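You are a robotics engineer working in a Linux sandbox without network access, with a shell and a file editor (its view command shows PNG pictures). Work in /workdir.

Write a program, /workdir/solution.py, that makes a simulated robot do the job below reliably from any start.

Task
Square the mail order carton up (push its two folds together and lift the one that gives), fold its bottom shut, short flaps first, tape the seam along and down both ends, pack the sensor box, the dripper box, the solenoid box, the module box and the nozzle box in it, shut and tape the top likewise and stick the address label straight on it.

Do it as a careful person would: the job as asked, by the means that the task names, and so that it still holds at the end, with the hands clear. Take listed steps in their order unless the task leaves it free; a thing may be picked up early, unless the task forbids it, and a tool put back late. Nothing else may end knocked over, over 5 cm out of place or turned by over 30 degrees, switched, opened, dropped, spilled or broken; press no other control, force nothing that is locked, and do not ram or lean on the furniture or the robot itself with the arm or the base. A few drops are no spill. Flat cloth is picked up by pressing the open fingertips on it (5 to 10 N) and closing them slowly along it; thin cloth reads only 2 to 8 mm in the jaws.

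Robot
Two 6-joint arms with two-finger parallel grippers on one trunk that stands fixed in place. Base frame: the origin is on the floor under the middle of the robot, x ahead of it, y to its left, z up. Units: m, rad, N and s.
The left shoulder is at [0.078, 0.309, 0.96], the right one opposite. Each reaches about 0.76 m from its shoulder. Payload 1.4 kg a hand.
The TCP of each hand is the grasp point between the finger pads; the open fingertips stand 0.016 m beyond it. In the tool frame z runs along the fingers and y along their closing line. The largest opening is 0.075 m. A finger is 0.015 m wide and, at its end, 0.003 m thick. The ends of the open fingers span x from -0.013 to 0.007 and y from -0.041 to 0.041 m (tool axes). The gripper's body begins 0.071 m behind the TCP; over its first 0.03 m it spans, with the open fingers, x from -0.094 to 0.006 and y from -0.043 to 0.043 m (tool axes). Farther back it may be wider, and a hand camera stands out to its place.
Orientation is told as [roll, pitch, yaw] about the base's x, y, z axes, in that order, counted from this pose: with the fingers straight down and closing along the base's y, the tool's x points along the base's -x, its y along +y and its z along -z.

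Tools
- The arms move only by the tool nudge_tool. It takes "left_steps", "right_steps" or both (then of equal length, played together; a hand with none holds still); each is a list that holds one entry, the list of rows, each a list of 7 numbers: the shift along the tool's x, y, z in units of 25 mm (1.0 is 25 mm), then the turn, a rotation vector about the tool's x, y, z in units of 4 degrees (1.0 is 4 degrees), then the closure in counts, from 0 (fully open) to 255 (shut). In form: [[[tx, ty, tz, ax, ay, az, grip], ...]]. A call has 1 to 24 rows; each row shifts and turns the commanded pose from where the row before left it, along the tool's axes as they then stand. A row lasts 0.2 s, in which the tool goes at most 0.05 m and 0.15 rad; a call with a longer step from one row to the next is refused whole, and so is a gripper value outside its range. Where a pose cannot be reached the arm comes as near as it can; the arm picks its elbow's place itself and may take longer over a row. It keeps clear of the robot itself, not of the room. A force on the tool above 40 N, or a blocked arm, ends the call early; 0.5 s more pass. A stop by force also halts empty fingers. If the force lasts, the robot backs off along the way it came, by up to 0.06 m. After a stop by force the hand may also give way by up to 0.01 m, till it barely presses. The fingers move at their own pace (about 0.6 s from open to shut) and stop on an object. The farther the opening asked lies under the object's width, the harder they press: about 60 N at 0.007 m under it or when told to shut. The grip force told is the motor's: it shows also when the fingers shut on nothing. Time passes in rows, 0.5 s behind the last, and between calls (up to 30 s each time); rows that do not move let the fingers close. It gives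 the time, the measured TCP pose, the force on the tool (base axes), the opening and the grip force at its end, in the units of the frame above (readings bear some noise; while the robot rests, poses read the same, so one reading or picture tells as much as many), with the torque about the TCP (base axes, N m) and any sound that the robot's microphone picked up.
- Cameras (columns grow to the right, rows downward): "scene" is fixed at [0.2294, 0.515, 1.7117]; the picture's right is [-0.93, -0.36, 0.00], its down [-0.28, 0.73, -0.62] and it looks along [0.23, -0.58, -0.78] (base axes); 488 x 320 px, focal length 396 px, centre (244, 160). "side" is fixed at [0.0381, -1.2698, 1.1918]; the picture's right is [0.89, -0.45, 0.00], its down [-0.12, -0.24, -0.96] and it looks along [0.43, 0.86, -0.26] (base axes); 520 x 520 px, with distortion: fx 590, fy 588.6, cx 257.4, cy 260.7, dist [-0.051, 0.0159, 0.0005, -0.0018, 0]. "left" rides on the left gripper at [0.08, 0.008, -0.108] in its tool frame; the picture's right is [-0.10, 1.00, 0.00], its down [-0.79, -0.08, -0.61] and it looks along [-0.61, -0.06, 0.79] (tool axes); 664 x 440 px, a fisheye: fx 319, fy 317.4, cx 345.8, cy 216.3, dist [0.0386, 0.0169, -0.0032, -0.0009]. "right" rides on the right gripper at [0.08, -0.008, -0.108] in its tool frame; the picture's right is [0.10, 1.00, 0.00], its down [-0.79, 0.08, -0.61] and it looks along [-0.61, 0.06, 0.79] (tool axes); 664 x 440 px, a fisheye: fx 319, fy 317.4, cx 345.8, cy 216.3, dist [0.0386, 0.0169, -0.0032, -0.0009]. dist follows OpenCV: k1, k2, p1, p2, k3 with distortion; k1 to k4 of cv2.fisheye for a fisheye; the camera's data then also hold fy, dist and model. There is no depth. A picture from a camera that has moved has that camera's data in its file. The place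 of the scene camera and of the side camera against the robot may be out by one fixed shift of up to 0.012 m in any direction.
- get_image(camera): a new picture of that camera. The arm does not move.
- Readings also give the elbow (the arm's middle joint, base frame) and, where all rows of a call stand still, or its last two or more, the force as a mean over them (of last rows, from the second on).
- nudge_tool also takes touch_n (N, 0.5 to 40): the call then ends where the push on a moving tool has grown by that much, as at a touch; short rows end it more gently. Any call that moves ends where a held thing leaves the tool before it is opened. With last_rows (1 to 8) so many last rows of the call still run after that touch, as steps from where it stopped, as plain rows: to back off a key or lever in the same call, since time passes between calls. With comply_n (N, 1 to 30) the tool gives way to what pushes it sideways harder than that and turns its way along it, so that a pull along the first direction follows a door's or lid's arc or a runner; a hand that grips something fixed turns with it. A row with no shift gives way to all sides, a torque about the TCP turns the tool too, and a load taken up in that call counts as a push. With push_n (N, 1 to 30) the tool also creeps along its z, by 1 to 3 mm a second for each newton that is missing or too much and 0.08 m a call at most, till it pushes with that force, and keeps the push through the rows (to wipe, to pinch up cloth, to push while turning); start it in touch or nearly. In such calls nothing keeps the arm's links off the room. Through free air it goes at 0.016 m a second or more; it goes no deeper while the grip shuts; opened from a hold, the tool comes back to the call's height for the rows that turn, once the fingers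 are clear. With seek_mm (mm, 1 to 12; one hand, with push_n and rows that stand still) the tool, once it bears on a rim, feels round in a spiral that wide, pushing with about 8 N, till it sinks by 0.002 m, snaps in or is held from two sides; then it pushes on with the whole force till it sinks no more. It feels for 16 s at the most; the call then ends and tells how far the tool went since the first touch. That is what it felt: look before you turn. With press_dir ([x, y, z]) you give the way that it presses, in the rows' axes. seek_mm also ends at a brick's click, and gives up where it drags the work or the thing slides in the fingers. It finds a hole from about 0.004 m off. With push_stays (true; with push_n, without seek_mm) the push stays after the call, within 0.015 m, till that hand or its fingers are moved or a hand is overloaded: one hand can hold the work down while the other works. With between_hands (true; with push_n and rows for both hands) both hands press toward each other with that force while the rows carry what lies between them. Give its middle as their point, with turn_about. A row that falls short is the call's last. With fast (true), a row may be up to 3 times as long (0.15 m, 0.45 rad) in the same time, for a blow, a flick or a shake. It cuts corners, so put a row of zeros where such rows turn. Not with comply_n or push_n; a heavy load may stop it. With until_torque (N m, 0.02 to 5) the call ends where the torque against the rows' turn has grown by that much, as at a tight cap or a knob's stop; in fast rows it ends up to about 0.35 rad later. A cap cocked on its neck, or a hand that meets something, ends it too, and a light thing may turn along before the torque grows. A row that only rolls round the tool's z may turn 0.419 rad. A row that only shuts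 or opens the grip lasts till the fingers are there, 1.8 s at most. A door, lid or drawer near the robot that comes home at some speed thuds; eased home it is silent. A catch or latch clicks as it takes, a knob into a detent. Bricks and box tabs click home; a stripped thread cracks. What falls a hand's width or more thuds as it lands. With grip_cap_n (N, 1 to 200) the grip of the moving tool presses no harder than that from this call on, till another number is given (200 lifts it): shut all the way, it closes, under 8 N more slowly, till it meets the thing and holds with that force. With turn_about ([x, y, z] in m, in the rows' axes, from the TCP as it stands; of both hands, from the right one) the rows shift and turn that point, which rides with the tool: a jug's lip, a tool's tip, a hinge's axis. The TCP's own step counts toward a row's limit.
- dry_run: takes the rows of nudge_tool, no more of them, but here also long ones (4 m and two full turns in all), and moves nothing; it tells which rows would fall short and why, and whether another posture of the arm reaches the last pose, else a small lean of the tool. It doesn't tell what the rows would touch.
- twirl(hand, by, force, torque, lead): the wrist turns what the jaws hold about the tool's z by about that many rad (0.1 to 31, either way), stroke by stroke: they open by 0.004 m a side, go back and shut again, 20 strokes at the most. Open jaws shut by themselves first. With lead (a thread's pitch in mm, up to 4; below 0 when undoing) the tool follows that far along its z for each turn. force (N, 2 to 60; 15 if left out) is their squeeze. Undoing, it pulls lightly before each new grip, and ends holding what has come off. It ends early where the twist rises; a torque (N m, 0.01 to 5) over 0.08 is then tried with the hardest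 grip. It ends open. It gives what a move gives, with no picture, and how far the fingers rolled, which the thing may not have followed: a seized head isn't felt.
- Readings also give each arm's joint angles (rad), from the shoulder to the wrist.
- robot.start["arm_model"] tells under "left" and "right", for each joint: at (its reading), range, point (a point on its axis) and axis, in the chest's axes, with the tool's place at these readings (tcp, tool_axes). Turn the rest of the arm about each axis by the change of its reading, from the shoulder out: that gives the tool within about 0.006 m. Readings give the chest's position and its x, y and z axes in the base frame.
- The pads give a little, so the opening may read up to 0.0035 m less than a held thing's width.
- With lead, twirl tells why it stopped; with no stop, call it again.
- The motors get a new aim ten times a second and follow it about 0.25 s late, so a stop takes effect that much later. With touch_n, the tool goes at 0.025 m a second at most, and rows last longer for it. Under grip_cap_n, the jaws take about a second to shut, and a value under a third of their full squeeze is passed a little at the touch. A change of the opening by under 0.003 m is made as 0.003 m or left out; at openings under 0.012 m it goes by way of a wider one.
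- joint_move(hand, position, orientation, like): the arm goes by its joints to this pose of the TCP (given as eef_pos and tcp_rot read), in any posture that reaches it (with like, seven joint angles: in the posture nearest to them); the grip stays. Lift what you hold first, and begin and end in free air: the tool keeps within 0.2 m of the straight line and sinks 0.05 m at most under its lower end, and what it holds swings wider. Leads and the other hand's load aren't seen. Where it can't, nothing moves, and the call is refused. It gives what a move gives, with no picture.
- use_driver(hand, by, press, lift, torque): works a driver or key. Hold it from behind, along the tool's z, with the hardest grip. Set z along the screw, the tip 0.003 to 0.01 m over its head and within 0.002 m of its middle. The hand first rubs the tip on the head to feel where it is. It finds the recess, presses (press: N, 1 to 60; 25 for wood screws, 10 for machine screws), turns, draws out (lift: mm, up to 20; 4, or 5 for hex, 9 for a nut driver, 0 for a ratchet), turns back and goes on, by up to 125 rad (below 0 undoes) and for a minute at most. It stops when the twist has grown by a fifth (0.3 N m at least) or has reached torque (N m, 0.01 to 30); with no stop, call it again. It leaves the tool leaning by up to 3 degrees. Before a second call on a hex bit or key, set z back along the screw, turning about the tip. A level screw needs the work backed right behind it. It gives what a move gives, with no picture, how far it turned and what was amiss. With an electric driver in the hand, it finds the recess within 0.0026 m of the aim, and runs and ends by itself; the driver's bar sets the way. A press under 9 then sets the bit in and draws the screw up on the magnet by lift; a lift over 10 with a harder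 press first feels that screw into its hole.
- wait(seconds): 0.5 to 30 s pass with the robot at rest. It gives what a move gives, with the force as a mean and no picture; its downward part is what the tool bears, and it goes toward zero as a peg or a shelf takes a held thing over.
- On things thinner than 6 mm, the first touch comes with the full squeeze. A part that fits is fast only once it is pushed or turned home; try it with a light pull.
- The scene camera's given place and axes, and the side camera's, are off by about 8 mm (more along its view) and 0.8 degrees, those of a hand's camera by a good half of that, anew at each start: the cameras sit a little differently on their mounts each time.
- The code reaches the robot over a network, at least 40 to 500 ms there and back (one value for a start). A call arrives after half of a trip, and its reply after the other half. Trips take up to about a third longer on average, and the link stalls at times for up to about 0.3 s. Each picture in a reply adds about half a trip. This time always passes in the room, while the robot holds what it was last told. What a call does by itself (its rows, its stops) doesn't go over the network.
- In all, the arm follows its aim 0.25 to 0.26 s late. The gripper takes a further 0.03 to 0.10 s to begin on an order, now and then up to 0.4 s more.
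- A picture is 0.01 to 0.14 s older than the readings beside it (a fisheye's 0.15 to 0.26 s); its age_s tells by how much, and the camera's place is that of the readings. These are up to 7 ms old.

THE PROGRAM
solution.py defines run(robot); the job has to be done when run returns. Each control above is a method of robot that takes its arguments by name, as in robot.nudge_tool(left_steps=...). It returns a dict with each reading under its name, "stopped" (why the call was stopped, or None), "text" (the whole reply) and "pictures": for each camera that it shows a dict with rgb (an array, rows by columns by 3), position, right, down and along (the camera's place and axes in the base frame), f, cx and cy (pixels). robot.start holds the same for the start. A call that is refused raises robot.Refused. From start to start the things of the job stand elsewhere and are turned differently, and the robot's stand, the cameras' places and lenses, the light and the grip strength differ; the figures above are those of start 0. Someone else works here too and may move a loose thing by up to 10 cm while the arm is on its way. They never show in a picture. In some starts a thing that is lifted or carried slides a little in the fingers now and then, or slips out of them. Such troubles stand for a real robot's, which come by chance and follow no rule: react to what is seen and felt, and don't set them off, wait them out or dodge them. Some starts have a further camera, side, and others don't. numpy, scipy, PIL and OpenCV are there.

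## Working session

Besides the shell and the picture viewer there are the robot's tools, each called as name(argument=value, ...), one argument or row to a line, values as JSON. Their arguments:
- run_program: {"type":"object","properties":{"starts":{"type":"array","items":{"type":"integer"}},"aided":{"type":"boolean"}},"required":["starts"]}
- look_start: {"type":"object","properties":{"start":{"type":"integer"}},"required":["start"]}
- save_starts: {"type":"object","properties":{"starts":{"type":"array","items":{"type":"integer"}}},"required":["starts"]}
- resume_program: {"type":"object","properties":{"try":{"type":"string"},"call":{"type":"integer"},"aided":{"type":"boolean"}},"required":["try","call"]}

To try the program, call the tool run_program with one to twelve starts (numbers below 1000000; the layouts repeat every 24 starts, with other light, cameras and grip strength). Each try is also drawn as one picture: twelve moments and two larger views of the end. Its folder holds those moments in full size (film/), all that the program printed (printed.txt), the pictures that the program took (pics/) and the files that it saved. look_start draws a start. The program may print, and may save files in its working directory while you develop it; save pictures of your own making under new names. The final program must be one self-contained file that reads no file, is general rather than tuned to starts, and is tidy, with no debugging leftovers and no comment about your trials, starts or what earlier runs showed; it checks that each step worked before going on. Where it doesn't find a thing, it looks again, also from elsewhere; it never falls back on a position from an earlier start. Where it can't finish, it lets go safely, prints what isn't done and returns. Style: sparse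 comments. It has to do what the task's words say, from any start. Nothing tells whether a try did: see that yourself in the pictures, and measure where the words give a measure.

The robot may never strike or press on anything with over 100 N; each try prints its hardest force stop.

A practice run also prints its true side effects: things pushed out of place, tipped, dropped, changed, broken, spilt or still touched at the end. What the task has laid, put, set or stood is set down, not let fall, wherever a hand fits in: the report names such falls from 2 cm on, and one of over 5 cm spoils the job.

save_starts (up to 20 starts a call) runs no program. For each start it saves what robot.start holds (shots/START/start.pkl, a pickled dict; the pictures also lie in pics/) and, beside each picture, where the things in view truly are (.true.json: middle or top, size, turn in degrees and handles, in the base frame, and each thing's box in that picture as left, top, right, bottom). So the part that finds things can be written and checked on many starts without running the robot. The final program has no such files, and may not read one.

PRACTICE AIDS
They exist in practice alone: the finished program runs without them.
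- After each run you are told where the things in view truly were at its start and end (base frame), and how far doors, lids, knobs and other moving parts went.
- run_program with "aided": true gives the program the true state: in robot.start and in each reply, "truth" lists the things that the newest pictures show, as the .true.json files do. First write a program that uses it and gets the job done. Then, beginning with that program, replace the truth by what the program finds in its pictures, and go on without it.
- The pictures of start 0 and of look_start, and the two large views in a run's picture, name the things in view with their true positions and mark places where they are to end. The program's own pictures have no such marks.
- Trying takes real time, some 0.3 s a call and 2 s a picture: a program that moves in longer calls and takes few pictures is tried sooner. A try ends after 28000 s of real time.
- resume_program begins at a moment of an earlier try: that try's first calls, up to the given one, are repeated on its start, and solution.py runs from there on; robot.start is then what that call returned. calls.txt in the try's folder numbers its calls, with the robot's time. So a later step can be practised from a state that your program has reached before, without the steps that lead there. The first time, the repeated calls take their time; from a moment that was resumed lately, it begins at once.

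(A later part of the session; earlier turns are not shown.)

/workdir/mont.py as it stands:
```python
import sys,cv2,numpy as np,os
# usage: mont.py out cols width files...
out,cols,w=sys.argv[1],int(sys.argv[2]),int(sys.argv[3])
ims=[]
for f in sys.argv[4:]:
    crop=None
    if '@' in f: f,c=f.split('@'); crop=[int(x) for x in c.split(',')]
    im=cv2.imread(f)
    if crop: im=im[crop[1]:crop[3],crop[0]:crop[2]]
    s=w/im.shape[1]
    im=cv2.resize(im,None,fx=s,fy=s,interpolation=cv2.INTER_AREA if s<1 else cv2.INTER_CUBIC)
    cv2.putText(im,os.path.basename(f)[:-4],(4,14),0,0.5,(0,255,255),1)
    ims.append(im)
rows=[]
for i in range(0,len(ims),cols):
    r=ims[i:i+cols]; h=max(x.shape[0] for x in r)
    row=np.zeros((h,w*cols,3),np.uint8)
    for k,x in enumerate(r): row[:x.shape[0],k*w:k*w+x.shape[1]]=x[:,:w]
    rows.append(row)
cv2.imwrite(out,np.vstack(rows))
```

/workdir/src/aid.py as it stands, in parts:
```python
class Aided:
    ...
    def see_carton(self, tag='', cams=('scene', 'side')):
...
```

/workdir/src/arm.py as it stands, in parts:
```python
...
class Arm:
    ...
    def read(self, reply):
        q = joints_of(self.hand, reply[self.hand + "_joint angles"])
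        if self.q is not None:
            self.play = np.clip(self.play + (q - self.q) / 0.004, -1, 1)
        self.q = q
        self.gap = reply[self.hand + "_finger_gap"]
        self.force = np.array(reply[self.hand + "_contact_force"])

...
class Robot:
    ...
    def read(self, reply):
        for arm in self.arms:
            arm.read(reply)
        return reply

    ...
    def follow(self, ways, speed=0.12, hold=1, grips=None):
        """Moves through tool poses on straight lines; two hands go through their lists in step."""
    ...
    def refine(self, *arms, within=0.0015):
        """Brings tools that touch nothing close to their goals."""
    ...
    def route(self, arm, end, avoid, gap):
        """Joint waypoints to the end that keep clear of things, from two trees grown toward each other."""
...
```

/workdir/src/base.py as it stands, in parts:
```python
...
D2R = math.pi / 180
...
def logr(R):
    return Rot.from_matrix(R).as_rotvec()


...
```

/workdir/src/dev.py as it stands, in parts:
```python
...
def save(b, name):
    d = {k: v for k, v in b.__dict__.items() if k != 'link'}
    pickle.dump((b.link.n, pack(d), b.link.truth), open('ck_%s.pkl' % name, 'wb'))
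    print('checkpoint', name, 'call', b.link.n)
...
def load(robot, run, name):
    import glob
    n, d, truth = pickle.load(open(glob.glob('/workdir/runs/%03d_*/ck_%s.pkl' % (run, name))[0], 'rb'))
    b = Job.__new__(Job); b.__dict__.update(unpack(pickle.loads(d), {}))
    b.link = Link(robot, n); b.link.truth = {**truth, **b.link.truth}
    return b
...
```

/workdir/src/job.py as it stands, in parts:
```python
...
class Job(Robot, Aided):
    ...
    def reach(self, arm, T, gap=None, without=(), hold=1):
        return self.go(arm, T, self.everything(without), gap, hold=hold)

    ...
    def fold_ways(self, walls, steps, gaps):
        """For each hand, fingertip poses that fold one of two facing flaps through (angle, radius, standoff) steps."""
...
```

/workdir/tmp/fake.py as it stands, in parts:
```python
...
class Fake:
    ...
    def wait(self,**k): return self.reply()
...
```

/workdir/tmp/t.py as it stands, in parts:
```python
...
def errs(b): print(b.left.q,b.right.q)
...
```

```bash
cd /workdir && cat src/arm.py
```

```text
# ---------------------------------------------------------------- arms
LEADS = np.array([[0.0] * 6, [0.006, 0.025, 0.017, 0.022, 0.018, 0.016], [-0.006, -0.028, -0.027, -0.023, -0.018, -0.016]])
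FINE = np.array([0.0015, 0.0015, 0.002, 0.003, 0.004, 0.006])
STIFF = np.array([80.0, 80.0, 80.0, 10.0, 10.0, 10.0])
# calibration: joint zeros, camera mount, sag per N m, gear play, arm mount
CAL_MEAN = np.r_[np.zeros(12), 0, 0.0004, 0.0004, 0.008, 0.012, 0, -0.003, -0.001, -0.0006, -0.0013, -0.0017, -0.0015,
                 0, 0, -0.003, -0.002, -0.015, 0]
CAL_SIGMA = np.r_[0.008, 0.02, 0.025, 0.05, 0.035, 0.06, [0.003] * 3, [0.005] * 3, 1e-4, 0.0008, 0.001, 0.002, 0.003,
                  1e-4, [0.0007] * 6, [0.012] * 2, 0.005, 0.004, 0.008, 0.002]
# spheres (x, y, z, radius) that fill a finger, counted from its pad, and the rest of the hand
FINGER = np.array([[0, 0.002, 0.012, 0.004], [-0.003, 0.003, -0.002, 0.007], [-0.008, 0.006, -0.02, 0.011],
                   [-0.014, 0.008, -0.037, 0.014], [-0.009, 0.011, -0.055, 0.014], [-0.036, 0.008, -0.052, 0.015],
                   [-0.06, 0.006, -0.058, 0.012], [-0.084, 0.004, -0.061, 0.010]])
FINGER_HULL = np.array([[x, y * w, -0.074] for x, w in ((0.005, 0.024), (-0.094, 0.01)) for y in (-1, 1)])
PALM = np.array([[x, y, -0.083, 0.02] for x in (-0.012, -0.044, -0.076) for y in (-0.026, 0.026)]
                + [[-0.044, 0, z, 0.033] for z in (-0.11, -0.14, -0.172)]
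                + [[0.01, 0, -0.13, 0.01], [0.045, 0, -0.128, 0.01], [0.088, 0, -0.122, 0.02]])


def camera_mount(hand):
    s = SIDE[hand]
    along = unit([-0.609, -0.0595 * s, 0.791])
    return pose([0.0797, 0.0083 * s, -0.108], frame(along, x=[-0.0975 * s, 0.9952, 0.0005]))


def load_torques(points, axes, at, force):
    return (np.cross(axes, at[..., None, :] - points) * force).sum(-1)


def weight_torques(hand, q, load=None):
    """Joint torques from the arm's own weight and from a held load (mass, place in the tool's frame)."""
    pts, axes, T = chain(hand, q)
    p1, p2, p3, p4 = np.moveaxis(pts, -2, 0)[1:5]
    parts = [(1, (p1 + p2) / 2, 1.0), (2, p2 * 0.55 + p3 * 0.45, 1.0), (3, (p3 + p4) / 2, 0.45), (4, p4, 0.4),
             (5, p4 + T[..., :3, 2] * 0.07, 0.65)]
    if load:
        parts.append((5, T[..., :3, 3] + T[..., :3, :3] @ load[1], load[0]))
    return sum(load_torques(pts, axes, p, -9.81 * m * EZ) * (np.arange(6) <= j) for j, p, m in parts)


def arm_mount(hand, cal):
    base = pose([0.06, 0.3 * SIDE[hand], 0.92])
    return base @ small(cal[24:30]) @ inv(base)


def true_pose(hand, cal, q, tau, play):
    return arm_mount(hand, cal) @ fk(hand, q + cal[:6] + cal[12:18] * tau + cal[18:24] * play)


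class Arm:
    def __init__(self, hand):
        self.hand, self.side = hand, SIDE[hand]
        self.base = np.array([0.06, 0.3 * self.side, 0.96])
        self.cal = CAL_MEAN.copy()
        self.grip, self.gap = 0.0, 0.075
        self.load = self.push = self.held = None
        self.point = TIP * EZ
        self.q = self.q_cmd = self.goal = None
        self.play, self.way = np.zeros(6), np.zeros(6, int)
        self.leads = LEADS.copy()
        self.force = np.zeros(3)

    def read(self, reply):
        q = joints_of(self.hand, reply[self.hand + "_joint angles"])
        if self.q is not None:
            self.play = np.clip(self.play + (q - self.q) / 0.004, -1, 1)
        self.q = q
        self.gap = reply[self.hand + "_finger_gap"]
        self.force = np.array(reply[self.hand + "_contact_force"])

    def state(self):
        return self.q, weight_torques(self.hand, self.q, self.load) + self.push_torques(self.q), self.play

    def push_torques(self, q):
        if self.push is None:
            return 0.0
        pts, axes, T = chain(self.hand, q)
        return load_torques(pts, axes, T[..., :3, 3] + T[..., :3, :3] @ self.point, -self.push)

    def at(self, q):
        return true_pose(self.hand, self.cal, q, weight_torques(self.hand, q, self.load), 0.0)

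    @property
    def T(self):
        return true_pose(self.hand, self.cal, *self.state())

    @property
    def tip(self):
        return apply(self.T, TIP * EZ)

    @property
    def mount(self):
        return camera_mount(self.hand) @ small(self.cal[6:12])

    def heading(self, p):
        return math.atan2(p[1] - self.base[1], p[0] - self.base[0])

    def solve(self, T):
        """Joint readings at which the tool truly has this pose, and their margin to the limits."""
        q, stretch = ik(self.hand, inv(arm_mount(self.hand, self.cal)) @ T)
        q = q - self.cal[:6] - self.cal[12:18] * (weight_torques(self.hand, q, self.load) + self.push_torques(q))
        return q, np.minimum(np.minimum(q - Q_LO, Q_HI - q).min(-1), 8 * (stretch - 0.004))

    def body(self, q, gap=None):
        """Centres and radii of spheres that fill the arm and what it holds; the fingertips come first."""
        pts, axes, T = chain(self.hand, q + self.cal[:6])
        finger = FINGER + [0, (self.gap if gap is None else gap) / 2, 0, 0]
        local = [np.stack([finger, finger * [1, -1, 1, 1]], 1).reshape(-1, 4), PALM]
        local = np.vstack(local + ([] if self.held is None else [self.held]))
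        p1, p2, p3, p4 = np.moveaxis(pts, -2, 0)[1:5]
        knee = p2 + FORE_UP * unit(np.cross(p3 - p2, axes[..., 1, :]))
        links = [(p4 - 0.062 * axes[..., 4, :], 0.042), (p3, 0.046), (p2, 0.056), (knee, 0.046)]
        links += [(p3 + (knee - p3) * t, 0.032) for t in (0.2, 0.4, 0.6, 0.8)]
        links += [(p1 + (p2 - p1) * t, 0.045) for t in (0.25, 0.5, 0.75)]
        centres = np.concatenate([local[:, :3] @ np.swapaxes(T[..., :3, :3], -1, -2) + T[..., None, :3, 3],
                                  np.stack([p for p, _ in links], -2)], -2)
        return apply(arm_mount(self.hand, self.cal), centres), np.r_[local[:, 3], [r for _, r in links]]

    def commands(self, qs):
        """Motor aims that lead the wanted joint path by the friction's lag and by the give under load and push."""
        qs = np.array(qs)
        give = (weight_torques(self.hand, qs, self.load) - weight_torques(self.hand, qs) + self.push_torques(qs)) / STIFF
        leads, here = [], self.q
        for q in qs:
            moves = np.abs(q - here) > FINE
            self.way = np.where(moves, np.sign(q - here), self.way).astype(int)
            here = np.where(moves, q, here)
            leads.append(self.leads[self.way, np.arange(6)])
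        self.wanted = qs[-1]
        return np.clip(qs + leads - give, Q_LO + 0.005, Q_HI - 0.005)

    def learn(self, gain):
        """Corrects the leads by what a move through free air has left over."""
        self.leads[self.way, np.arange(6)] += gain * np.clip(self.wanted - self.q, -0.02, 0.02)
        self.leads = np.clip(self.leads, LEADS - 0.025, LEADS + 0.025)

    @property
    def miss(self):
        return norm(apply(self.T, self.point) - apply(self.goal, self.point))


def between_joints(a, b, t):
    return a + (b - a) * t


def box_distance(points, boxes):
    """Signed distance from points to the nearest of the boxes, given as pairs of pose and half sizes."""
    best = np.full(points.shape[:-1], 1.0)
    for T, half in boxes:
        d = np.abs((points - T[:3, 3]) @ T[:3, :3]) - half
        best = np.minimum(best, norm(np.maximum(d, 0)) + np.minimum(d.max(-1), 0))
    return best


class Robot:
    """Moves both arms along paths of true tool poses."""

    def __init__(self, link):
        self.link = link
        self.left, self.right = Arm("left"), Arm("right")
        self.arms = (self.left, self.right)
        self.rng = np.random.default_rng(0)
        self.read(link.start)

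    def other(self, arm):
        return self.right if arm is self.left else self.left

    def read(self, reply):
        for arm in self.arms:
            arm.read(reply)
        return reply

    def sync(self, arm):
        T = fk(arm.hand, np.clip(arm.q, Q_LO + 0.01, Q_HI - 0.01))
        angles = Rot.from_matrix(T[:3, :3] @ DOWN).as_euler("xyz")
        self.read(self.link.joint_move(hand=arm.hand, position=T[:3, 3].tolist(), orientation=angles.tolist()))
        arm.q_cmd, arm.goal = ik(arm.hand, T)[0], arm.T

    def play(self, paths, hold=1, grips=None):
        """Plays joint paths of equal length, one entry a row; tells whether the robot got through."""
        aims = {arm: np.vstack([arm.q_cmd, arm.commands(qs)]) for arm, qs in paths.items()}
        count = len(next(iter(aims.values())))
        parts = np.ones(count - 1)
        for arm, qs in aims.items():
            T = fk(arm.hand, qs)
            D = inv(T[:-1]) @ T[1:]
            parts = np.maximum(parts, np.ceil(np.maximum(norm(D[:, :3, 3]) / 0.044, norm(logr(D[:, :3, :3])) / 0.13)))
        at = np.r_[np.concatenate([i + np.arange(n) / n for i, n in enumerate(parts)]), [count - 1] * (hold + 1)]
        rows = {}
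        for arm, qs in aims.items():
            aims[arm] = np.array([np.interp(at, np.arange(count), joint) for joint in qs.T]).T
            T = fk(arm.hand, aims[arm])
            D = inv(T[:-1]) @ T[1:]
            if grips and arm in grips:
                arm.grip = float(np.clip(255 * (1 - grips[arm] / 0.075), 0, 255))
            rows[arm] = np.c_[D[:, :3, 3] / 0.025, logr(D[:, :3, :3]) / (4 * D2R), np.full(len(D), arm.grip)]
        for k in range(0, len(at) - 1, 24):
            reply = self.read(self.link.nudge_tool(**{a.hand + "_steps": [rows[a][k:k + 24].tolist()] for a in rows}))
            for arm in rows:
                arm.q_cmd = aims[arm][k + 1:k + 25][-1]
            if reply["stopped"] or "short" in reply["text"]:
                print("stopped:", reply["text"].split("time_s")[0].strip())
                for arm in rows:
                    self.sync(arm)
                return False
        return True

    def follow(self, ways, speed=0.12, hold=1, grips=None):
        """Moves through tool poses on straight lines; two hands go through their lists in step."""
        ways = {arm: [arm.goal, *np.reshape(w, (-1, 4, 4))] for arm, w in ways.items()}
        poses = {arm: [] for arm in ways}
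        for i in range(1, max(len(w) for w in ways.values())):
            legs = {arm: (w[min(i, len(w)) - 1], w[min(i, len(w) - 1)]) for arm, w in ways.items()}
            n = max(1, *(math.ceil(max(d, a / 4) / speed / 0.2 - 0.1) for d, a in (apart(*g) for g in legs.values())))
            for arm, (A, B) in legs.items():
                poses[arm] += [between(A, B, (k + 1) / n) for k in range(n)]
        paths = {}
        for arm, w in poses.items():
            paths[arm], margin = arm.solve(np.array(w))
            if margin.min() < -0.2:
                raise Failed("a pose is out of the %s arm's reach" % arm.hand)
            if margin.min() < 0: print('   reach', arm.hand, margin.min().round(2), paths[arm][margin.argmin()])  #dev
        for arm, w in ways.items():
            arm.goal = w[-1]
        return self.play(paths, hold, grips)

    def settle(self, *arms, hold=2):
        """Takes up what is left between the tools and their goals."""
        return self.play({arm: [arm.solve(arm.goal)[0]] for arm in arms}, hold)

    def refine(self, *arms, within=0.0015):
        """Brings tools that touch nothing close to their goals."""
        for _ in range(3):
            arms = [arm for arm in arms if arm.miss > within]
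            if not arms:
                break
            for arm in arms:
                arm.learn(0.8)
            self.settle(*arms, hold=1)

    def jaws(self, gaps, **options):
        for arm, gap in gaps.items():
            arm.grip = float(np.clip(255 * (1 - gap / 0.075), 0, 255))
        self.read(self.link.nudge_tool(**{a.hand + "_steps": [[[0.0] * 6 + [a.grip]] * 2] for a in gaps}, **options))

    def clearance(self, arm, q, avoid, touch=(), gap=None, partner=True):
        """Room between the arm and the boxes to avoid, those that its fingertips may touch, and the other arm."""
        centres, radii = arm.body(q, gap)
        room = (box_distance(centres, avoid) - radii).min(-1)
        room = np.minimum(room, (box_distance(centres[..., 4:, :], touch) - radii[4:]).min(-1) + 0.006)
        if partner is not False:
            other = self.other(arm)
            far, size = other.body(other.q if partner is True else partner)
            d = (centres ** 2).sum(-1)[..., None] + (far ** 2).sum(-1) - 2 * centres @ far.T
            room = np.minimum(room, (np.sqrt(np.maximum(d, 0)) - size - radii[:, None]).min((-1, -2)) - 0.01)
        return room

    def rate(self, arm, options, avoid, touch=(), gap=None, partner=True, keep=600, cost=0.0):
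        """Scores rows of tool poses by their worst joint margin and room; 1 is ample, below 0 won't do."""
        q, margin = arm.solve(options)
        score = np.minimum(margin.min(-1) / 0.2, 1)
        best = np.argsort(cost - score)[:keep]
        best = best[score[best] > -0.5]
        room = np.full(len(score), -9.0)
        room[best] = self.clearance(arm, q[best], avoid, touch, gap, partner).min(-1) / 0.015
        return np.where(score > -0.5, np.minimum(score, room), score - 9)

    def choose(self, arm, options, avoid, touch=(), gap=None, partner=True, cost=0.0, what="a move"):
        score = self.rate(arm, options, avoid, touch, gap, partner, cost=cost)
        k = np.argmax(score - cost - 10 * (score < -0.3))
        if score[k] < 0.6: print('   tight', what, arm.hand, score[k].round(2), arm.solve(options[k])[1].min().round(2))  #dev
        if score[k] < -0.3:
            raise Failed("the %s arm has no posture for %s" % (arm.hand, what))
        return k

    def thread(self, arm, options, avoid, touch, gap, partner=None, cost=0.0, what="a move"):
        """Picks one tool pose for each waypoint, so that all have room and each lies near the one before."""
        layers = []
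        for k, poses in enumerate(options):
            score = self.rate(arm, poses[:, None], avoid[k], touch[k], gap, False if partner is None else partner[k], 900)
            price = np.broadcast_to(cost, options.shape[:2])[k] + 2 * (1 - score) ** 2
            best = np.argsort(price)[:400]
            q, total, back = arm.solve(poses[best])[0], price[best], None
            if layers:
                step = ((q[:, None] - layers[-1][1]) ** 2).sum(-1)
                sums = layers[-1][2] + 2 * step + 4 * step ** 2
                total, back = total + sums.min(1), sums.argmin(1)
            layers.append((best, q, total, back, score[best]))
        i, way, worst = layers[-1][2].argmin(), [], 1.0
        for poses, (best, _, _, back, score) in zip(options[::-1], layers[::-1]):
            way.append(poses[best[i]])
            worst, i = min(worst, score[i]), i if back is None else back[i]
        if worst < 0.6: print('   tight', what, arm.hand, round(worst, 2))  #dev
        if worst < -0.4:
            raise Failed("the %s arm has no posture for %s" % (arm.hand, what))
        return np.array(way[::-1])

    def route(self, arm, end, avoid, gap):
        """Joint waypoints to the end that keep clear of things, from two trees grown toward each other."""
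        ends = np.array([arm.q, end])
        own = self.clearance(arm, ends, avoid, gap=gap)

        def advance(a, b):
            qs = a + (b - a) * np.linspace(0, 1, 3 + int(np.abs(b - a).max() / 0.05))[:, None]
            near = np.abs(qs[:, None] - ends).max(-1)
            need = np.minimum(room, (np.minimum(own, room) - 0.003 + 0.04 * near).min(-1))
            blocked = np.flatnonzero(self.clearance(arm, qs, avoid, gap=gap) < need)
            return (b, True) if not len(blocked) else (qs[max(0, blocked[0] - 2)], False)

        def extend(tree, q):
            parent = min(tree, key=lambda node: norm(node[-1] - q))
            q, arrived = advance(parent[-1], q)
            if arrived or norm(q - parent[-1]) > 0.05:
                tree.append(parent + [q])
                return tree[-1], arrived
            return parent, False

        for room in (0.025, 0.016, 0.009):
            if advance(*ends)[1]:
                return [end]
            trees = [[[q]] for q in ends]
            for i in range(300):
                side = i % 2
                q = between_joints(ends[side], ends[1 - side], self.rng.random() ** 2)
                q = q + self.rng.normal(size=6) * [0.3, 0.4, 0.4, 0.4, 0.3, 0.3] + [0, -0.3, 0, 0, 0, 0]
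                first = extend(trees[side], np.clip(q, Q_LO + 0.1, Q_HI - 0.1))[0]
                second, met = extend(trees[1 - side], first[-1])
                if met:
                    path = (first + second[-2::-1])[::1 - 2 * side]
                    for _ in range(40):
                        (j, s), (k, t) = (divmod(x, 1) for x in np.sort(self.rng.random(2)) * (len(path) - 1))
                        j, k = int(j), int(k)
                        a, b = between_joints(*path[j:j + 2], s), between_joints(*path[k:k + 2], t)
                        if k > j and advance(a, b)[1]:
                            path = path[:j + 1] + [a, b] + path[k + 1:]
                    return path[1:]
        raise Failed("the %s arm finds no free way" % arm.hand)

    def go(self, arm, T, avoid, gap=None, pace=0.13, hold=1):
        """Moves to a tool pose by the joints, round whatever is in the way."""
        end = np.clip(arm.solve(T)[0], Q_LO + 0.02, Q_HI - 0.02)
        path = np.array([arm.q] + self.route(arm, end, avoid, max(arm.gap, gap or 0)))
        length = np.r_[0, np.cumsum(np.abs(np.diff(path, axis=0)).max(-1) + 1e-6)]
        at = np.linspace(0, length[-1], math.ceil(length[-1] / pace) + 1)[1:]
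        arm.goal = T
        return self.play({arm: np.array([np.interp(at, length, joint) for joint in path.T]).T}, hold,
                         None if gap is None else {arm: gap})
```

```bash
cd /workdir && cat src/aid.py src/job.py src/dev.py exp9.py mk.sh
```

```text
class Aided:
    """true state in place of pictures"""
    def aid_start(self):
        T = self.link.truth
        c = T['carton']
        self.carton = Carton(pose([*c['centre'][:2], TABLE + CARD / 2], rz((c['yaw'] + 90) * D2R)))
        self.edge = 0.345
        self.things = {}
        for n, t in T.items():
            if n.endswith(' box'):
                self.things[n] = (pose(t['centre'], rz(t['yaw'] * D2R)), np.array(t['size']) / 2)
        l = T['address label']; P = pose(l['centre'], rz((l['yaw'] + 90) * D2R))
        self.things['feeder'] = (P @ pose([0.015, 0, -0.0375]), np.array([0.072, 0.06, 0.0375]))
        self.gun = pose([0.564, -0.616, 0.769], rz(10 * D2R))
        self.things['board'] = (pose([0.93, -0.3, 0.9]), np.array([0.08, 0.26, 0.2]))
    def see_carton(self, tag='', cams=('scene', 'side')):
        seen = {}
        for cam in cams:
            r = self.link.get_image(camera=cam)
            if tag: cv2.imwrite('%s_%s.png' % (tag, cam), r['pictures'][cam]['rgb'][..., ::-1])
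            seen.update({t['name'].replace('mail order ', ''): t for t in r['truth']})
        c = self.carton
        for n, t in seen.items():
            w = n.split()
            if w[0] != 'carton' or 'now' not in t: continue
            if w[2] == 'wall': c.shear = (180 - t['now'] if w[1] == 'back' else t['now']) * D2R
            else: c.flaps[int(w[2] == 'top'), WALLS.index(w[1])] = t['now'] * D2R
        idx, P = ([0], [seen['carton']['centre']]) if 'carton' in seen else ([], [])
        for n, t in seen.items():
            w = n.split()
            if w[0] == 'carton' and 'now' in t:
                idx.append(WALLS.index(w[1]) + {'wall': 0, 'bottom': 4, 'top': 8}[w[2]]); P.append(t['centre'])
        if len(idx) < 3: print('few parts seen'); return c
        loc = c.but(T=np.eye(4)).plates()[0][idx, :3, 3]; P = np.array(P)
        R = Rot.align_vectors(P - P.mean(0), loc - loc.mean(0))[0].as_matrix()
        c.T = pose(P.mean(0) - R @ loc.mean(0), R)
        m = c.middle
        print('[%d %.0fs] %s mid %s X %s Y %s shear %.0f flaps %s %s' % (self.link.n, self.link.t, tag, m[:3, 3], m[:3, 0].round(2), m[:3, 1].round(2), c.shear / D2R, *(c.flaps / D2R).round().astype(int)))
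        return c


# ---------------------------------------------------------------- the job
GUN_PARTS = [([0.04, 0.007, 0], [0.052, 0.052, 0.029]), ([-0.09, -0.017, 0], [0.064, 0.012, 0.017]),
             ([0.125, -0.038, 0], [0.03, 0.025, 0.027])]


class Job(Robot, Aided):
    def fixed(self, without=()):
        """Boxes that stand for all on the table but the carton."""
        boxes = [(pose([self.edge + 0.5, -0.1, TABLE - 0.03]), np.array([0.5, 1.0, 0.03]))]
        if "gun" not in without:
            boxes += [(self.gun @ pose(p), np.array(half)) for p, half in GUN_PARTS]
        return boxes + [box for name, box in self.things.items() if name not in without]

    def everything(self, without=()):
        return self.fixed(without) + self.carton.boxes()

    def reach(self, arm, T, gap=None, without=(), hold=1):
        return self.go(arm, T, self.everything(without), gap, hold=hold)

    def square(self):
        L, R, c = self.left, self.right, self.carton
        C, yaw = c.T, math.atan2(c.T[1, 0], c.T[0, 0])
        table, *rest = self.fixed()
        rim = np.array([-HIGH_LONG - FLAP, -0.025, CARD / 2])
        tips = apply(C, rim + [[-0.035, 0, 0.05], [-0.02, 0, 0.016], [0.010, 0, 0]])
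        heading, lean, roll = grid(np.arange(-60, 21, 10), np.arange(35, 66, 5), np.arange(-120, 121, 15)) * D2R
        A = aimed(yaw + heading, lean, roll)
        options = tip_pose(tips, A[:, None])
        opened = [box for a in (40, 90, 125) for box in c.but(shear=a * D2R).boxes(without=(0, 4, 8, 9, 10, 11))]
        pin = options[self.choose(L, options, rest, [table] + opened, 0, False, what="holding the lower layer",
                                  cost=np.abs(A[:, 2, 0]) + 0.3 * np.abs(heading) + np.abs(lean - 0.95))]

        def on_wall(angle, radius, off):
            a = angle * D2R
            return apply(C, [-0.03, -LONG / 2 - radius * math.cos(a) - off * math.sin(a),
                             CARD / 2 + radius * math.sin(a) - off * math.cos(a)])

        tips = [on_wall(2, 0.19, -0.05), on_wall(2, 0.188, 0.006), on_wall(2, 0.166, 0.008), on_wall(12, 0.164, 0.008),
                on_wall(25, 0.163, 0.009), on_wall(40, 0.158, 0.009), on_wall(55, 0.148, 0.007)]
        tips += [on_wall(a, 0.13, CARD) for a in (70, 85, 100, 113, 124, 138, 115, 95, 80)]
        heading, lean, roll = grid(np.arange(30, 101, 5), np.arange(30, 66, 5), np.arange(-120, 121, 15)) * D2R
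        options = tip_pose(tips, aimed(yaw + heading, lean, roll)[:, None])
        hull = aimed(heading, lean, roll) @ FINGER_HULL.T
        ramp = np.arctan2(hull[:, 2], -hull[:, 1]).max(-1)
        k = self.choose(R, options, rest, [table], 0, L.solve(pin[-1])[0], 2 * ramp, "lifting the fold")
        arc = options[k]
        print('ramp', ramp[k] / D2R, heading[k] / D2R, lean[k] / D2R, roll[k] / D2R)  #dev
        self.reach(L, pin[0], 0)
        self.reach(R, arc[0], 0)
        self.follow({L: pin[1], R: arc[1]}, 0.06)
        self.refine(L, R)
        self.follow({L: pin[2]}, 0.03)
        L.push = -16.0 * EZ
        self.settle(L)
        inward = unit(pin[2, :3, 3] - arc[2, :3, 3])
        for k, push, lift in ((1, 0, -3), (2, 4, -3), (3, 8, 1.5), (4, 6, 1.5), (5, 4, 1), (6, 2, 0)):
            R.push = push * inward + lift * EZ
            self.follow({R: arc[k]}, 0.04, hold=0)
        R.push = None
        self.follow({R: arc[7:-3]}, 0.08)
        self.link.wait(seconds=8)
        self.follow({R: arc[-3:]}, 0.08, hold=0)
        L.push = None
        self.follow({L: pin[::-1], R: pose(-0.05 * C[:3, 1]) @ arc[-1]}, 0.08)
        self.see_carton('square')

    def tumble(self, yaw, target):
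        """Frames of the carton's middle as it makes a quarter turn away from the robot and comes to a new place."""
        c = self.carton
        M = c.middle
        across = M[:3, np.abs(M[1, :3]).argmax()]
        now = wrap(math.atan2(across[1], across[0]) - math.pi / 2, math.pi)
        start = pose(M[:3, 3], rz(now))
        corners = np.vstack([apply(inv(start) @ P, h * grid(*[(-1, 1)] * 3).T) for P, h in c.boxes()])
        frames = []
        for t, angle, lift in ((0, 0, 0), (0.1, 3, 0.03), (0.4, 15, 0.025), (0.7, 30, 0.02), (0.9, 45, 0.02), (1, 62, 0.02),
                               (1, 78, 0.02), (1, 90, 0.025), (1, 90, 0)):
            A = rz(now + (yaw - now) * min(t, angle / 70)) @ ry(angle * D2R)
            frames.append(pose([*(M[:2, 3] * (1 - t) + np.array(target) * t), TABLE + lift - (corners @ A[2]).min()], A))
        return np.array(frames)

    def stand_up(self, yaw, target):
        L, c = self.left, self.carton
        frames = self.tumble(yaw, target)
        plates = c.plates()[0]
        k = 4 + np.argmax(plates[4:, 2, 3] - plates[4:, 0, 3])
        flap = inv(frames[0]) @ plates[k]
        heading, side, along = grid(np.arange(-65, 21, 5) * D2R, (1, -1), (-0.02, 0, 0.02))
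        G = pose(np.c_[0 * along + flap[0, 3] - FLAP / 2 + 0.02, along, 0 * along + flap[2, 3]],
                 frame(rz(heading)[..., 0], y=side[:, None] * EZ))
        ways = frames @ G[:, None]
        ways = np.concatenate([ways[:, :1] @ pose([0, 0, -0.06]), ways], 1)
        fits = self.rate(L, ways[:, :2], c.boxes(without=(k,)), gap=0.03, partner=False) > 0.3
        way = ways[self.choose(L, ways, self.fixed(), gap=0.03, partner=False, cost=20.0 * ~fits + 10 * np.abs(along), what="standing the carton up")]
        self.reach(L, way[0], 0.06)
        self.refine(L, within=0.004)
        self.follow({L: way[1]}, 0.06)
        self.jaws({L: 0}, grip_cap_n=30)
        L.load = (0.1, apply(inv(way[1]), frames[0, :3, 3]))
        self.follow({L: way[2:9]}, 0.1)
        L.load = None
        self.follow({L: way[9]}, 0.03)
        self.jaws({L: 0.05}, grip_cap_n=200)
        self.follow({L: pose(0.05 * EZ) @ L.goal @ pose([0, 0, -0.02])}, 0.06)
        self.see_carton('stands')

    def fold_ways(self, walls, steps, gaps):
        """For each hand, fingertip poses that fold one of two facing flaps through (angle, radius, standoff) steps."""
        c, ways, partner = self.carton, {}, None
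        end = c.upper
        states = [c.folded(end, walls, angle * D2R) for angle, _, _ in steps]
        walls = sorted(walls, key=lambda i: -c.plates()[0][i, 1, 3])
        for arm, wall in zip(self.arms, walls):
            tips = np.array([s.on_flap(end, wall, radius, 0, off) for s, (_, radius, off) in zip(states, steps)])
            heading, lean, roll = grid(np.arange(-75, 76, 15), np.arange(10, 81, 10), np.arange(-105, 106, 15)) * D2R
            A = aimed(arm.heading(tips[0]) + heading, lean, roll)
            k = 4 + 4 * end + wall
            inward = np.array([s.plates()[0][k, :3, 2] for s in states])
            ways[arm] = self.thread(arm, tip_pose(tips[:, None], A), [self.fixed() + s.boxes(without=(k,)) for s in states],
                                    [[s.boxes()[k]] for s in states], gaps[arm], partner, 1 - inward @ A[:, :, 2].T,
                                    "folding a flap")
            partner = arm.solve(ways[arm])[0]
        return ways

    def park(self, arm):
        self.reach(arm, tip_pose([0.28, 0.47 * arm.side, 0.96], aimed(0.3 * arm.side, 0.15)))

    def clamp_poses(self, arm, frames, half, avoid):
        """Tool poses that keep two fingertips on a side wall as the carton goes through these frames."""
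        t = np.linspace(0, 1, len(frames))
        leans = np.arange(15, 56, 10)
        inward, about, a0, a1, a2 = grid((1, -1), np.arange(0, 41, 5) * D2R, *[leans * D2R] * 3)
        lean = np.outer(a0, np.maximum(1 - 2 * t, 0)) + np.outer(a1, 1 - np.abs(2 * t - 1)) + np.outer(a2, np.maximum(2 * t - 1, 0))
        normal, along = -arm.side * EY, ry(about)[:, None, :, 0]
        fingers = normal * np.cos(lean)[..., None] + along * np.sin(lean)[..., None]
        options = frames @ tip_pose([0, arm.side * half, 0], frame(fingers, x=inward[:, None, None] * normal))
        steep = lean.max(1) > np.where(inward > 0, 56, 36) * D2R
        cost = 20 * steep + 0.3 * (np.abs(a1 - a0) + np.abs(a2 - a1))
        return options[self.choose(arm, options, avoid, (), 0.06, False, cost, "turning the carton")]

    def tip_over(self, half, target):
        """Clamps the carton between the hands and gives it a quarter turn away from the robot."""
        c = self.carton
        M = c.middle
        across = M[:3, np.abs(M[1, :3]).argmax()]
        yaw = wrap(math.atan2(across[1], across[0]) - math.pi / 2, math.pi)
        start = pose(M[:3, 3], rz(yaw))
        corners = np.vstack([apply(inv(start) @ P, h * grid(*[(-1, 1)] * 3).T) for P, h in c.but(shear=math.pi / 2).boxes()])
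        frames = []
        for t, angle, lift in ((0, 0, 0), (0.1, 0, 0.015), (0.4, 12, 0.012), (0.7, 28, 0.012), (0.9, 45, 0.012), (1, 62, 0.012),
                               (1, 78, 0.012), (1, 90, 0.015), (1, 90, -0.002)):
            A = rz(yaw * (1 - t)) @ ry(angle * D2R)
            frames.append(pose([*(M[:2, 3] * (1 - t) + np.array(target) * t), TABLE + lift - (corners @ A[2]).min()], A))
        frames = np.array(frames)
        ways = {arm: self.clamp_poses(arm, frames, half, self.fixed()) for arm in self.arms}
        side = {arm: frames[:, :3, 1] * arm.side for arm in self.arms}
        return frames, ways, side

    def first_turn(self):
        L, R = self.arms
        frames, ways, side = self.tip_over(LONG / 2 + CARD, (0.45, -0.17))
        self.reach(L, pose(side[L][0] * 0.04) @ ways[L][0], 0.06)
        self.follow({L: pose(side[L][0] * 0.006) @ ways[L][0], R: pose(side[R][0] * 0.006) @ ways[R][0]}, 0.07, grips={R: 0.06})
        self.see_carton('before')
        self.clamped(frames, ways, side)

    def clamped(self, frames, ways, side, force=7.0):
        for arm in self.arms:
            arm.push = -force * side[arm][0]
        self.follow({arm: ways[arm][0] for arm in self.arms}, 0.03, hold=2)
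        self.see_carton('clamped')
        self.follow({arm: ways[arm][1:5] for arm in self.arms}, 0.08)
        self.see_carton('half')
        for arm in self.arms:
            arm.push = -force * side[arm][-1]
        self.follow({arm: ways[arm][5:-1] for arm in self.arms}, 0.08)
        self.see_carton('over')
        self.follow({arm: ways[arm][-1] for arm in self.arms}, 0.03, hold=2)
        self.see_carton('down')
        for arm in self.arms:
            arm.push = None
        self.follow({arm: pose(side[arm][-1] * 0.035) @ ways[arm][-1] for arm in self.arms}, 0.06)
        self.see_carton('free')


import pickle, os, time
np.set_printoptions(precision=3, suppress=True, linewidth=200)
class Link:
    def __init__(self, robot, n=0):
        self.robot, self.n, self.start, self.Refused = robot, n, robot.start, robot.Refused
        self.truth = {}; self.t = 0
        self.note(robot.start)
    def note(self, r):
        for t in r.get('truth', []) or []:
            self.truth[t['name'].replace('mail order ', '')] = t
    def __getattr__(self, name):
        def call(**kw):
            r = getattr(self.robot, name)(**kw)
            self.n += 1; self.note(r); self.last = r; self.t = r.get('time_s', self.t)
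            for line in r['text'].split('\n'):
                if 'heard' in line or 'sound' in line: print('   [%d] %s' % (self.n, line))
            return r
        return call

def save(b, name):
    d = {k: v for k, v in b.__dict__.items() if k != 'link'}
    pickle.dump((b.link.n, pack(d), b.link.truth), open('ck_%s.pkl' % name, 'wb'))
    print('checkpoint', name, 'call', b.link.n)
def pack(d):
    import io
    class P(pickle.Pickler):
        def reducer_override(self, o):
            if type(o).__name__ in ('Arm', 'Carton', 'View'): return (dict, ([('_cls', type(o).__name__)] + list(o.__dict__.items()),))
            return NotImplemented
    f = io.BytesIO(); P(f).dump(d); return f.getvalue()
def unpack(o, memo):
    if isinstance(o, dict) and '_cls' in o:
        if id(o) not in memo:
            x = memo[id(o)] = object.__new__(globals()[o['_cls']]); x.__dict__.update({k: unpack(v, memo) for k, v in o.items() if k != '_cls'})
        return memo[id(o)]
    if isinstance(o, dict): return {k: unpack(v, memo) for k, v in o.items()}
    if isinstance(o, (list, tuple)): return type(o)(unpack(v, memo) for v in o)
    return o
def load(robot, run, name):
    import glob
    n, d, truth = pickle.load(open(glob.glob('/workdir/runs/%03d_*/ck_%s.pkl' % (run, name))[0], 'rb'))
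    b = Job.__new__(Job); b.__dict__.update(unpack(pickle.loads(d), {}))
    b.link = Link(robot, n); b.link.truth = {**truth, **b.link.truth}
    return b
def fresh(robot, s=0):
    b = Job(Link(robot))
    for a in b.arms:
        a.cal = pickle.load(open('/workdir/tmp/cal%d%s.pkl' % (s, a.hand), 'rb'))[:30]
        b.sync(a)
    b.aid_start()
    return b
def pics(b,tag,cams=('side',)):
    for c in cams:
        r=b.link.get_image(camera=c); cv2.imwrite('%s_%s.png'%(tag,c),r['pictures'][c]['rgb'][...,::-1])
def errs(b):
    for a in b.arms:
        if a.hand[0] in getattr(b, 'shown', 'lr'): print('     ', a.hand[0], 'err mm', ((a.T - a.goal)[:3, 3] * 1e3).round(0), 'deg', (logr(a.T[:3, :3] @ a.goal[:3, :3].T) / D2R).round(0), 'F', a.force, 'gap', a.gap)
def run(robot):
    b=fresh(robot); L,R=b.arms
    b.square(); b.park(R); save(b,'sq')
    b.stand_up(0.45,(0.475,-0.15)); save(b,'up')
    steps=[(0,0.07,0.025),(0,0.07,0),(22,0.07,0),(45,0.07,0),(68,0.068,0),(90,0.065,0),(115,0.06,0),(140,0.055,0)]
    w=b.fold_ways((1,3),steps,{L:0,R:0})
    for a in b.arms: b.reach(a,w[a][0],0)
    b.refine(L,R,within=0.003)
    for i,j in ((1,3),(3,4),(4,6),(6,8)):
        b.follow({a:w[a][i:j] for a in b.arms},0.06,hold=2); b.see_carton('f%d'%j); errs(b)
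    b.link.wait(seconds=6); b.see_carton('held')
    b.follow({a:w[a][6:0:-1] for a in b.arms},0.08,hold=2); b.see_carton('back')
    save(b,'short')
#!/bin/bash
cd /workdir; cat src/base.py src/kin.py src/cam.py src/carton.py src/arm.py src/aid.py src/job.py src/dev.py $1 > solution.py; python3 -c "import solution"
```

run_program(
  starts=[0],
  aided=true,
)

```text
start 0: the program ran to its end; ended at 113 s after 59 calls; force stops 0; side effects: order carton back bottom is still touched; picture: runs/026_start0/film.png
truly, at the start (base frame, m): mail order carton middle [0.53, -0.195, 0.742], turned -90.0 degrees; sensor box middle [0.725, -0.097, 0.76], turned -152.0 degrees; mail order carton inside top [0.485, -0.195, 0.828], turned -90.0 degrees; dripper box middle [0.408, 0.034, 0.757], turned 169.0 degrees; solenoid box middle [0.668, 0.163, 0.76], turned 23.0 degrees; module box middle [0.424, 0.176, 0.756], turned -95.0 degrees; nozzle box middle [0.62, -0.018, 0.755], turned 13.0 degrees; address label middle [0.705, 0.045, 0.815], turned -90.0 degrees; mail order carton front bottom flap middle [0.436, -0.195, 0.742], turned to 0.0 degrees (shut 90.0, open 0.0); mail order carton left bottom flap middle [0.44, -0.16, 0.749], turned to 0.0 degrees (shut 90.0, open 0.0); mail order carton back bottom flap middle [0.436, -0.365, 0.752], turned to 0.0 degrees (shut 90.0, open 0.0); mail order carton left wall middle [0.53, -0.16, 0.749], turned to 2.0 degrees (shut 90.0, open 0.0); mail order carton right bottom flap middle [0.44, -0.4, 0.745], turned to -0.0 degrees (shut 90.0, open 0.0); mail order carton back wall middle [0.53, -0.365, 0.752], turned to 178.0 degrees (shut 90.0, open 0.0); mail order carton right wall middle [0.53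, -0.4, 0.745], turned to 2.0 degrees (shut 90.0, open 0.0); mail order carton left top flap middle [0.62, -0.16, 0.749], turned to 0.0 degrees (shut 90.0, open 0.0)
truly, at the end (base frame, m): mail order carton middle [0.25, -0.107, 0.909], turned -77.0 degrees; sensor box middle [0.725, -0.097, 0.76], turned -152.0 degrees; dripper box middle [0.37, 0.094, 0.757], turned -151.0 degrees; solenoid box middle [0.668, 0.163, 0.76], turned 23.0 degrees; module box middle [0.424, 0.176, 0.756], turned -95.0 degrees; nozzle box middle [0.62, -0.012, 0.755], turned 7.0 degrees; address label middle [0.705, 0.045, 0.815], turned -90.0 degrees; mail order carton back bottom flap middle [0.429, -0.062, 0.972], turned to 3.4 degrees (shut 90.0, open 0.0); mail order carton left bottom flap middle [0.322, 0.036, 0.988], turned to -1.4 degrees (shut 90.0, open 0.0); mail order carton back wall middle [0.415, -0.061, 0.879], turned to 87.8 degrees (shut 90.0, open 0.0); mail order carton right bottom flap middle [0.375, -0.202, 0.978], turned to 1.5 degrees (shut 90.0, open 0.0); mail order carton front bottom flap middle [0.266, -0.107, 1.002], turned to -1.3 degrees (shut 90.0, open 0.0); mail order carton left wall middle [0.306, 0.035, 0.899], turned to 92.2 degrees (shut 90.0, open 0.0); mail order carton right wall middle [0.359, -0.203, 0.889], turned to 92.2 degrees (shut 90.0, open 0.0); mail order carton back top flap middle [0.398, -0.062, 0.787], turned to 0.5 degrees (shut 90.0, open 0.0); mail order carton left top flap middle [0.29, 0.035, 0.811], turned to -0.3 degrees (shut 90.0, open 0.0)
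truly, parts that move: mail order carton front bottom flap turns from 90 (shut) to 0 (open) degrees: 0 at the start, -1.3 to 0.1 on the way, -1.3 at the end; mail order carton left bottom flap turns from 90 (shut) to 0 (open) degrees: 0 at the start, -6.1 to 0 on the way, -1.4 at the end; mail order carton back bottom flap turns from 90 (shut) to 0 (open) degrees: 0 at the start, -4.3 to 22.7 on the way, 3.4 at the end; mail order carton left wall turns from 90 (shut) to 0 (open) degrees: 2 at the start, 2 to 110.9 on the way, 92.2 at the end; mail order carton right bottom flap turns from 90 (shut) to 0 (open) degrees: -0 at the start, -0 to 8 on the way, 1.5 at the end; mail order carton back wall turns from 90 (shut) to 0 (open) degrees: 178 at the start, 45 to 178 on the way, 87.8 at the end; mail order carton right wall turns from 90 (shut) to 0 (open) degrees: 2 at the start, 2 to 135 on the way, 92.2 at the end; mail order carton left top flap turns from 90 (shut) to 0 (open) degrees: 0 at the start, -0.3 to 0 on the way, -0.3 at the end
ramp 67.78557080977265 50.0 50.0 45.0
[23 51s] square mid [ 0.536 -0.185  0.829] X [1.   0.02 0.  ] Y [-0.02  1.   -0.  ] shear 91 flaps [0 0 0 0] [0 0 0 0]
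checkpoint sq call 24
   tight standing the carton up left -0.11 -0.02
   reach left -0.02 [-0.632  1.035 -1.22  -0.779  0.412  0.366]
   reach left -0.0 [-0.632  0.997 -1.123 -0.837  0.411  0.366]
   reach left -0.07 [-0.617  1.026 -1.354 -0.631  0.422  0.377]
[35 77s] stands mid [ 0.47  -0.139  0.876] X [-0.  0. -1.] Y [-0.45  0.89  0.  ] shear 86 flaps [ 0  0 -1  0] [0 0 0 0]
checkpoint up call 35
[43 91s] f3 mid [ 0.335 -0.054  0.905] X [-0.13  0.19 -0.97] Y [-0.25  0.95  0.21] shear 88 flaps [ 0  0 -3  0] [0 0 0 0]
      l err mm [10.  8. 34.] deg [-3. -3.  1.] F [-6.1  8.7  9.1] gap 0.0025
      r err mm [ 0. -2. -5.] deg [ 0.  0. -0.] F [-6.6  1.  -2.7] gap 0.0
[46 94s] f4 mid [ 0.355 -0.099  0.905] X [-0.19  0.11 -0.98] Y [-0.25  0.96  0.15] shear 88 flaps [0 0 3 0] [0 0 0 0]
      l err mm [20. -5. 42.] deg [-5. -6.  1.] F [-4.7  8.3  6.8] gap 0.0025
      r err mm [ 2. -3. -1.] deg [ 0.  0. -0.] F [0.9 0.3 2. ] gap 0.0
[49 97s] f6 mid [ 0.365 -0.131  0.906] X [-0.24  0.12 -0.96] Y [-0.33  0.93  0.19] shear 91 flaps [ 0  2 10  0] [ 0  2 11  0]
      l err mm [ 15. -13.  87.] deg [-12.  -5.   0.] F [-5.2 11.6 18.4] gap 0.0027
      r err mm [ 33. -15.  25.] deg [-1. -9. -1.] F [10.3 -5.2  6.4] gap 0.0
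[52 100s] f8 mid [ 0.396 -0.155  0.902] X [-0.32  0.1  -0.94] Y [-0.3   0.93  0.2 ] shear 111 flaps [-1  8 22 -6] [ 0  6 11  0]
      l err mm [ 33. -40. 112.] deg [-18. -12.  -3.] F [ 0.3  3.8 27.4] gap 0.0027
      r err mm [45.  1. 49.] deg [  1. -14.   1.] F [ 4.  -0.3 13.6] gap 0.0
[55 106s] held mid [ 0.397 -0.155  0.902] X [-0.33  0.09 -0.94] Y [-0.31  0.93  0.2 ] shear 111 flaps [-1  8 23 -6] [ 0  6 11  0]
[59 113s] back mid [ 0.333 -0.084  0.894] X [-0.18  0.   -0.98] Y [-0.22  0.98  0.04] shear 92 flaps [-1  2  3 -1] [0 6 0 0]
checkpoint short call 59
```

```bash
cd /workdir/runs/026_start0 && ls && python3 ../../mont.py ../../tmp/m.png 3 400 stands_side.png@40,120,420,430 f3_side.png@40,120,420,430 f8_side.png@40,120,420,430 stands_scene.png@130,10,400,260 f3_scene.png@130,10,400,260 f8_scene.png@130,10,400,260; cat calls.txt | sed -n 30,46p
```

```text
back_scene.png
back_side.png
calls.txt
ck_short.pkl
ck_sq.pkl
ck_up.pkl
f3_scene.png
f3_side.png
f4_scene.png
f4_side.png
f6_scene.png
f6_side.png
f8_scene.png
f8_side.png
film
film.png
held_scene.png
held_side.png
pics
printed.txt
solution.py
square_scene.png
square_side.png
stands_scene.png
stands_side.png
30 71.3 s nudge_tool
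31 73.1 s nudge_tool
32 74.5 s nudge_tool
33 76.8 s nudge_tool
34 76.9 s get_image
35 77.0 s get_image
36 80.6 s nudge_tool
37 84.8 s nudge_tool
38 86.2 s nudge_tool
39 87.2 s nudge_tool
40 88.2 s nudge_tool
41 90.8 s nudge_tool
42 90.9 s get_image
43 91.0 s get_image
44 93.5 s nudge_tool
45 93.6 s get_image
46 93.7 s get_image
```

View /workdir/tmp/m.png

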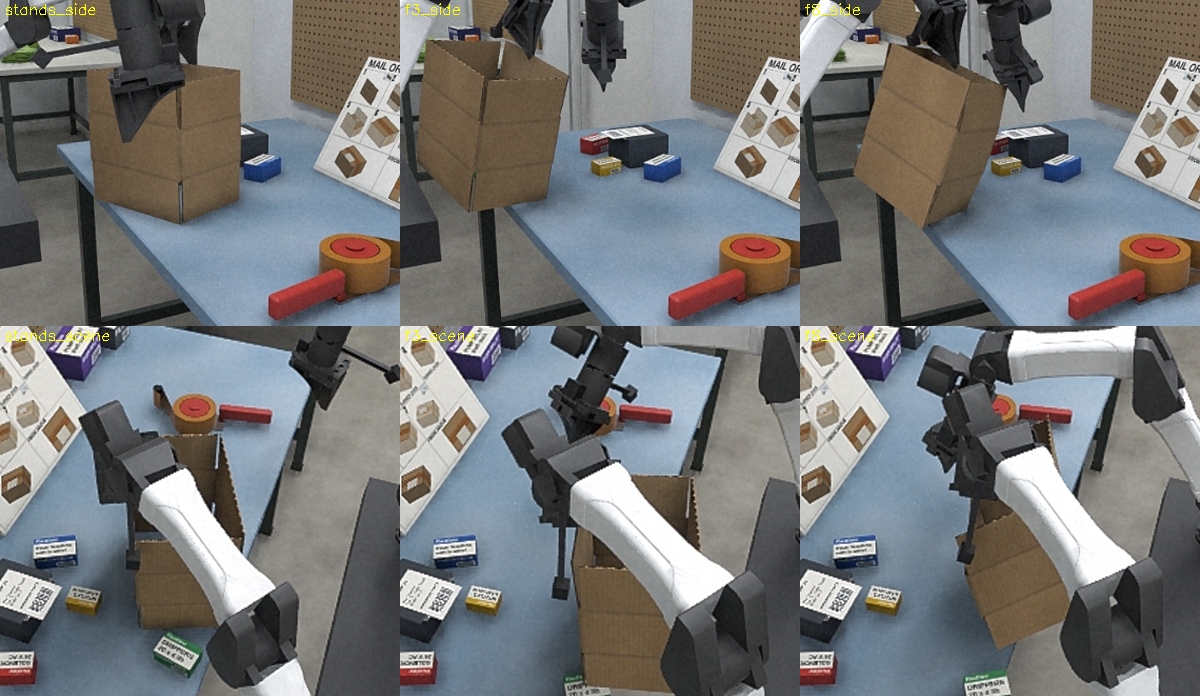

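```bash
cd /workdir && python3 - <<'E'
s=open('src/arm.py').read()
s=s.replace('''            if grips and arm in grips:
                arm.grip = float(np.clip(255 * (1 - grips[arm] / 0.075), 0, 255))
            rows[arm] = np.c_[D[:, :3, 3] / 0.025, logr(D[:, :3, :3]) / (4 * D2R), np.full(len(D), arm.grip)]
''','''            rows[arm] = np.c_[D[:, :3, 3] / 0.025, logr(D[:, :3, :3]) / (4 * D2R), np.full(len(D), arm.grip)]
            if grips and arm in grips:
                rows[arm][-hold - 2:, 6] = arm.grip = closure(grips[arm])
''')
s=s.replace("arm.grip = float(np.clip(255 * (1 - gap / 0.075), 0, 255))","arm.grip = closure(gap)")
s=s.replace('''def between_joints(''','''def closure(gap):
    return float(np.clip(255 * (1 - gap / 0.075), 0, 255))


def between_joints(''')
s=s.replace("self.route(arm, end, avoid, max(arm.gap, gap or 0))","self.route(arm, end, avoid, arm.gap)")
open('src/arm.py','w').write(s)
E
cat > exp15.py <<'E'
def run(robot):
    b=load(robot,26,'up'); L,R=b.arms
    steps=[(0,0.07,0.025),(0,0.07,0),(22,0.07,0),(45,0.07,0),(68,0.068,0),(90,0.065,0),(115,0.06,0),(140,0.055,0)]
    w=b.fold_ways((1,3),steps,{L:0,R:0})
    for a in b.arms: b.reach(a,w[a][0],0)
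    b.refine(L,R,within=0.003); b.see_carton('f0')
    for i,j in ((1,3),(3,4),(4,6),(6,8)):
        b.follow({a:w[a][i:j] for a in b.arms},0.06,hold=2); b.see_carton('f%d'%j); errs(b)
    b.link.wait(seconds=6); b.see_carton('held')
    b.follow({a:w[a][6:0:-1] for a in b.arms},0.08,hold=2); b.see_carton('back')
    save(b,'short')
E
./mk.sh exp15.py
```

```text
(no output)
```

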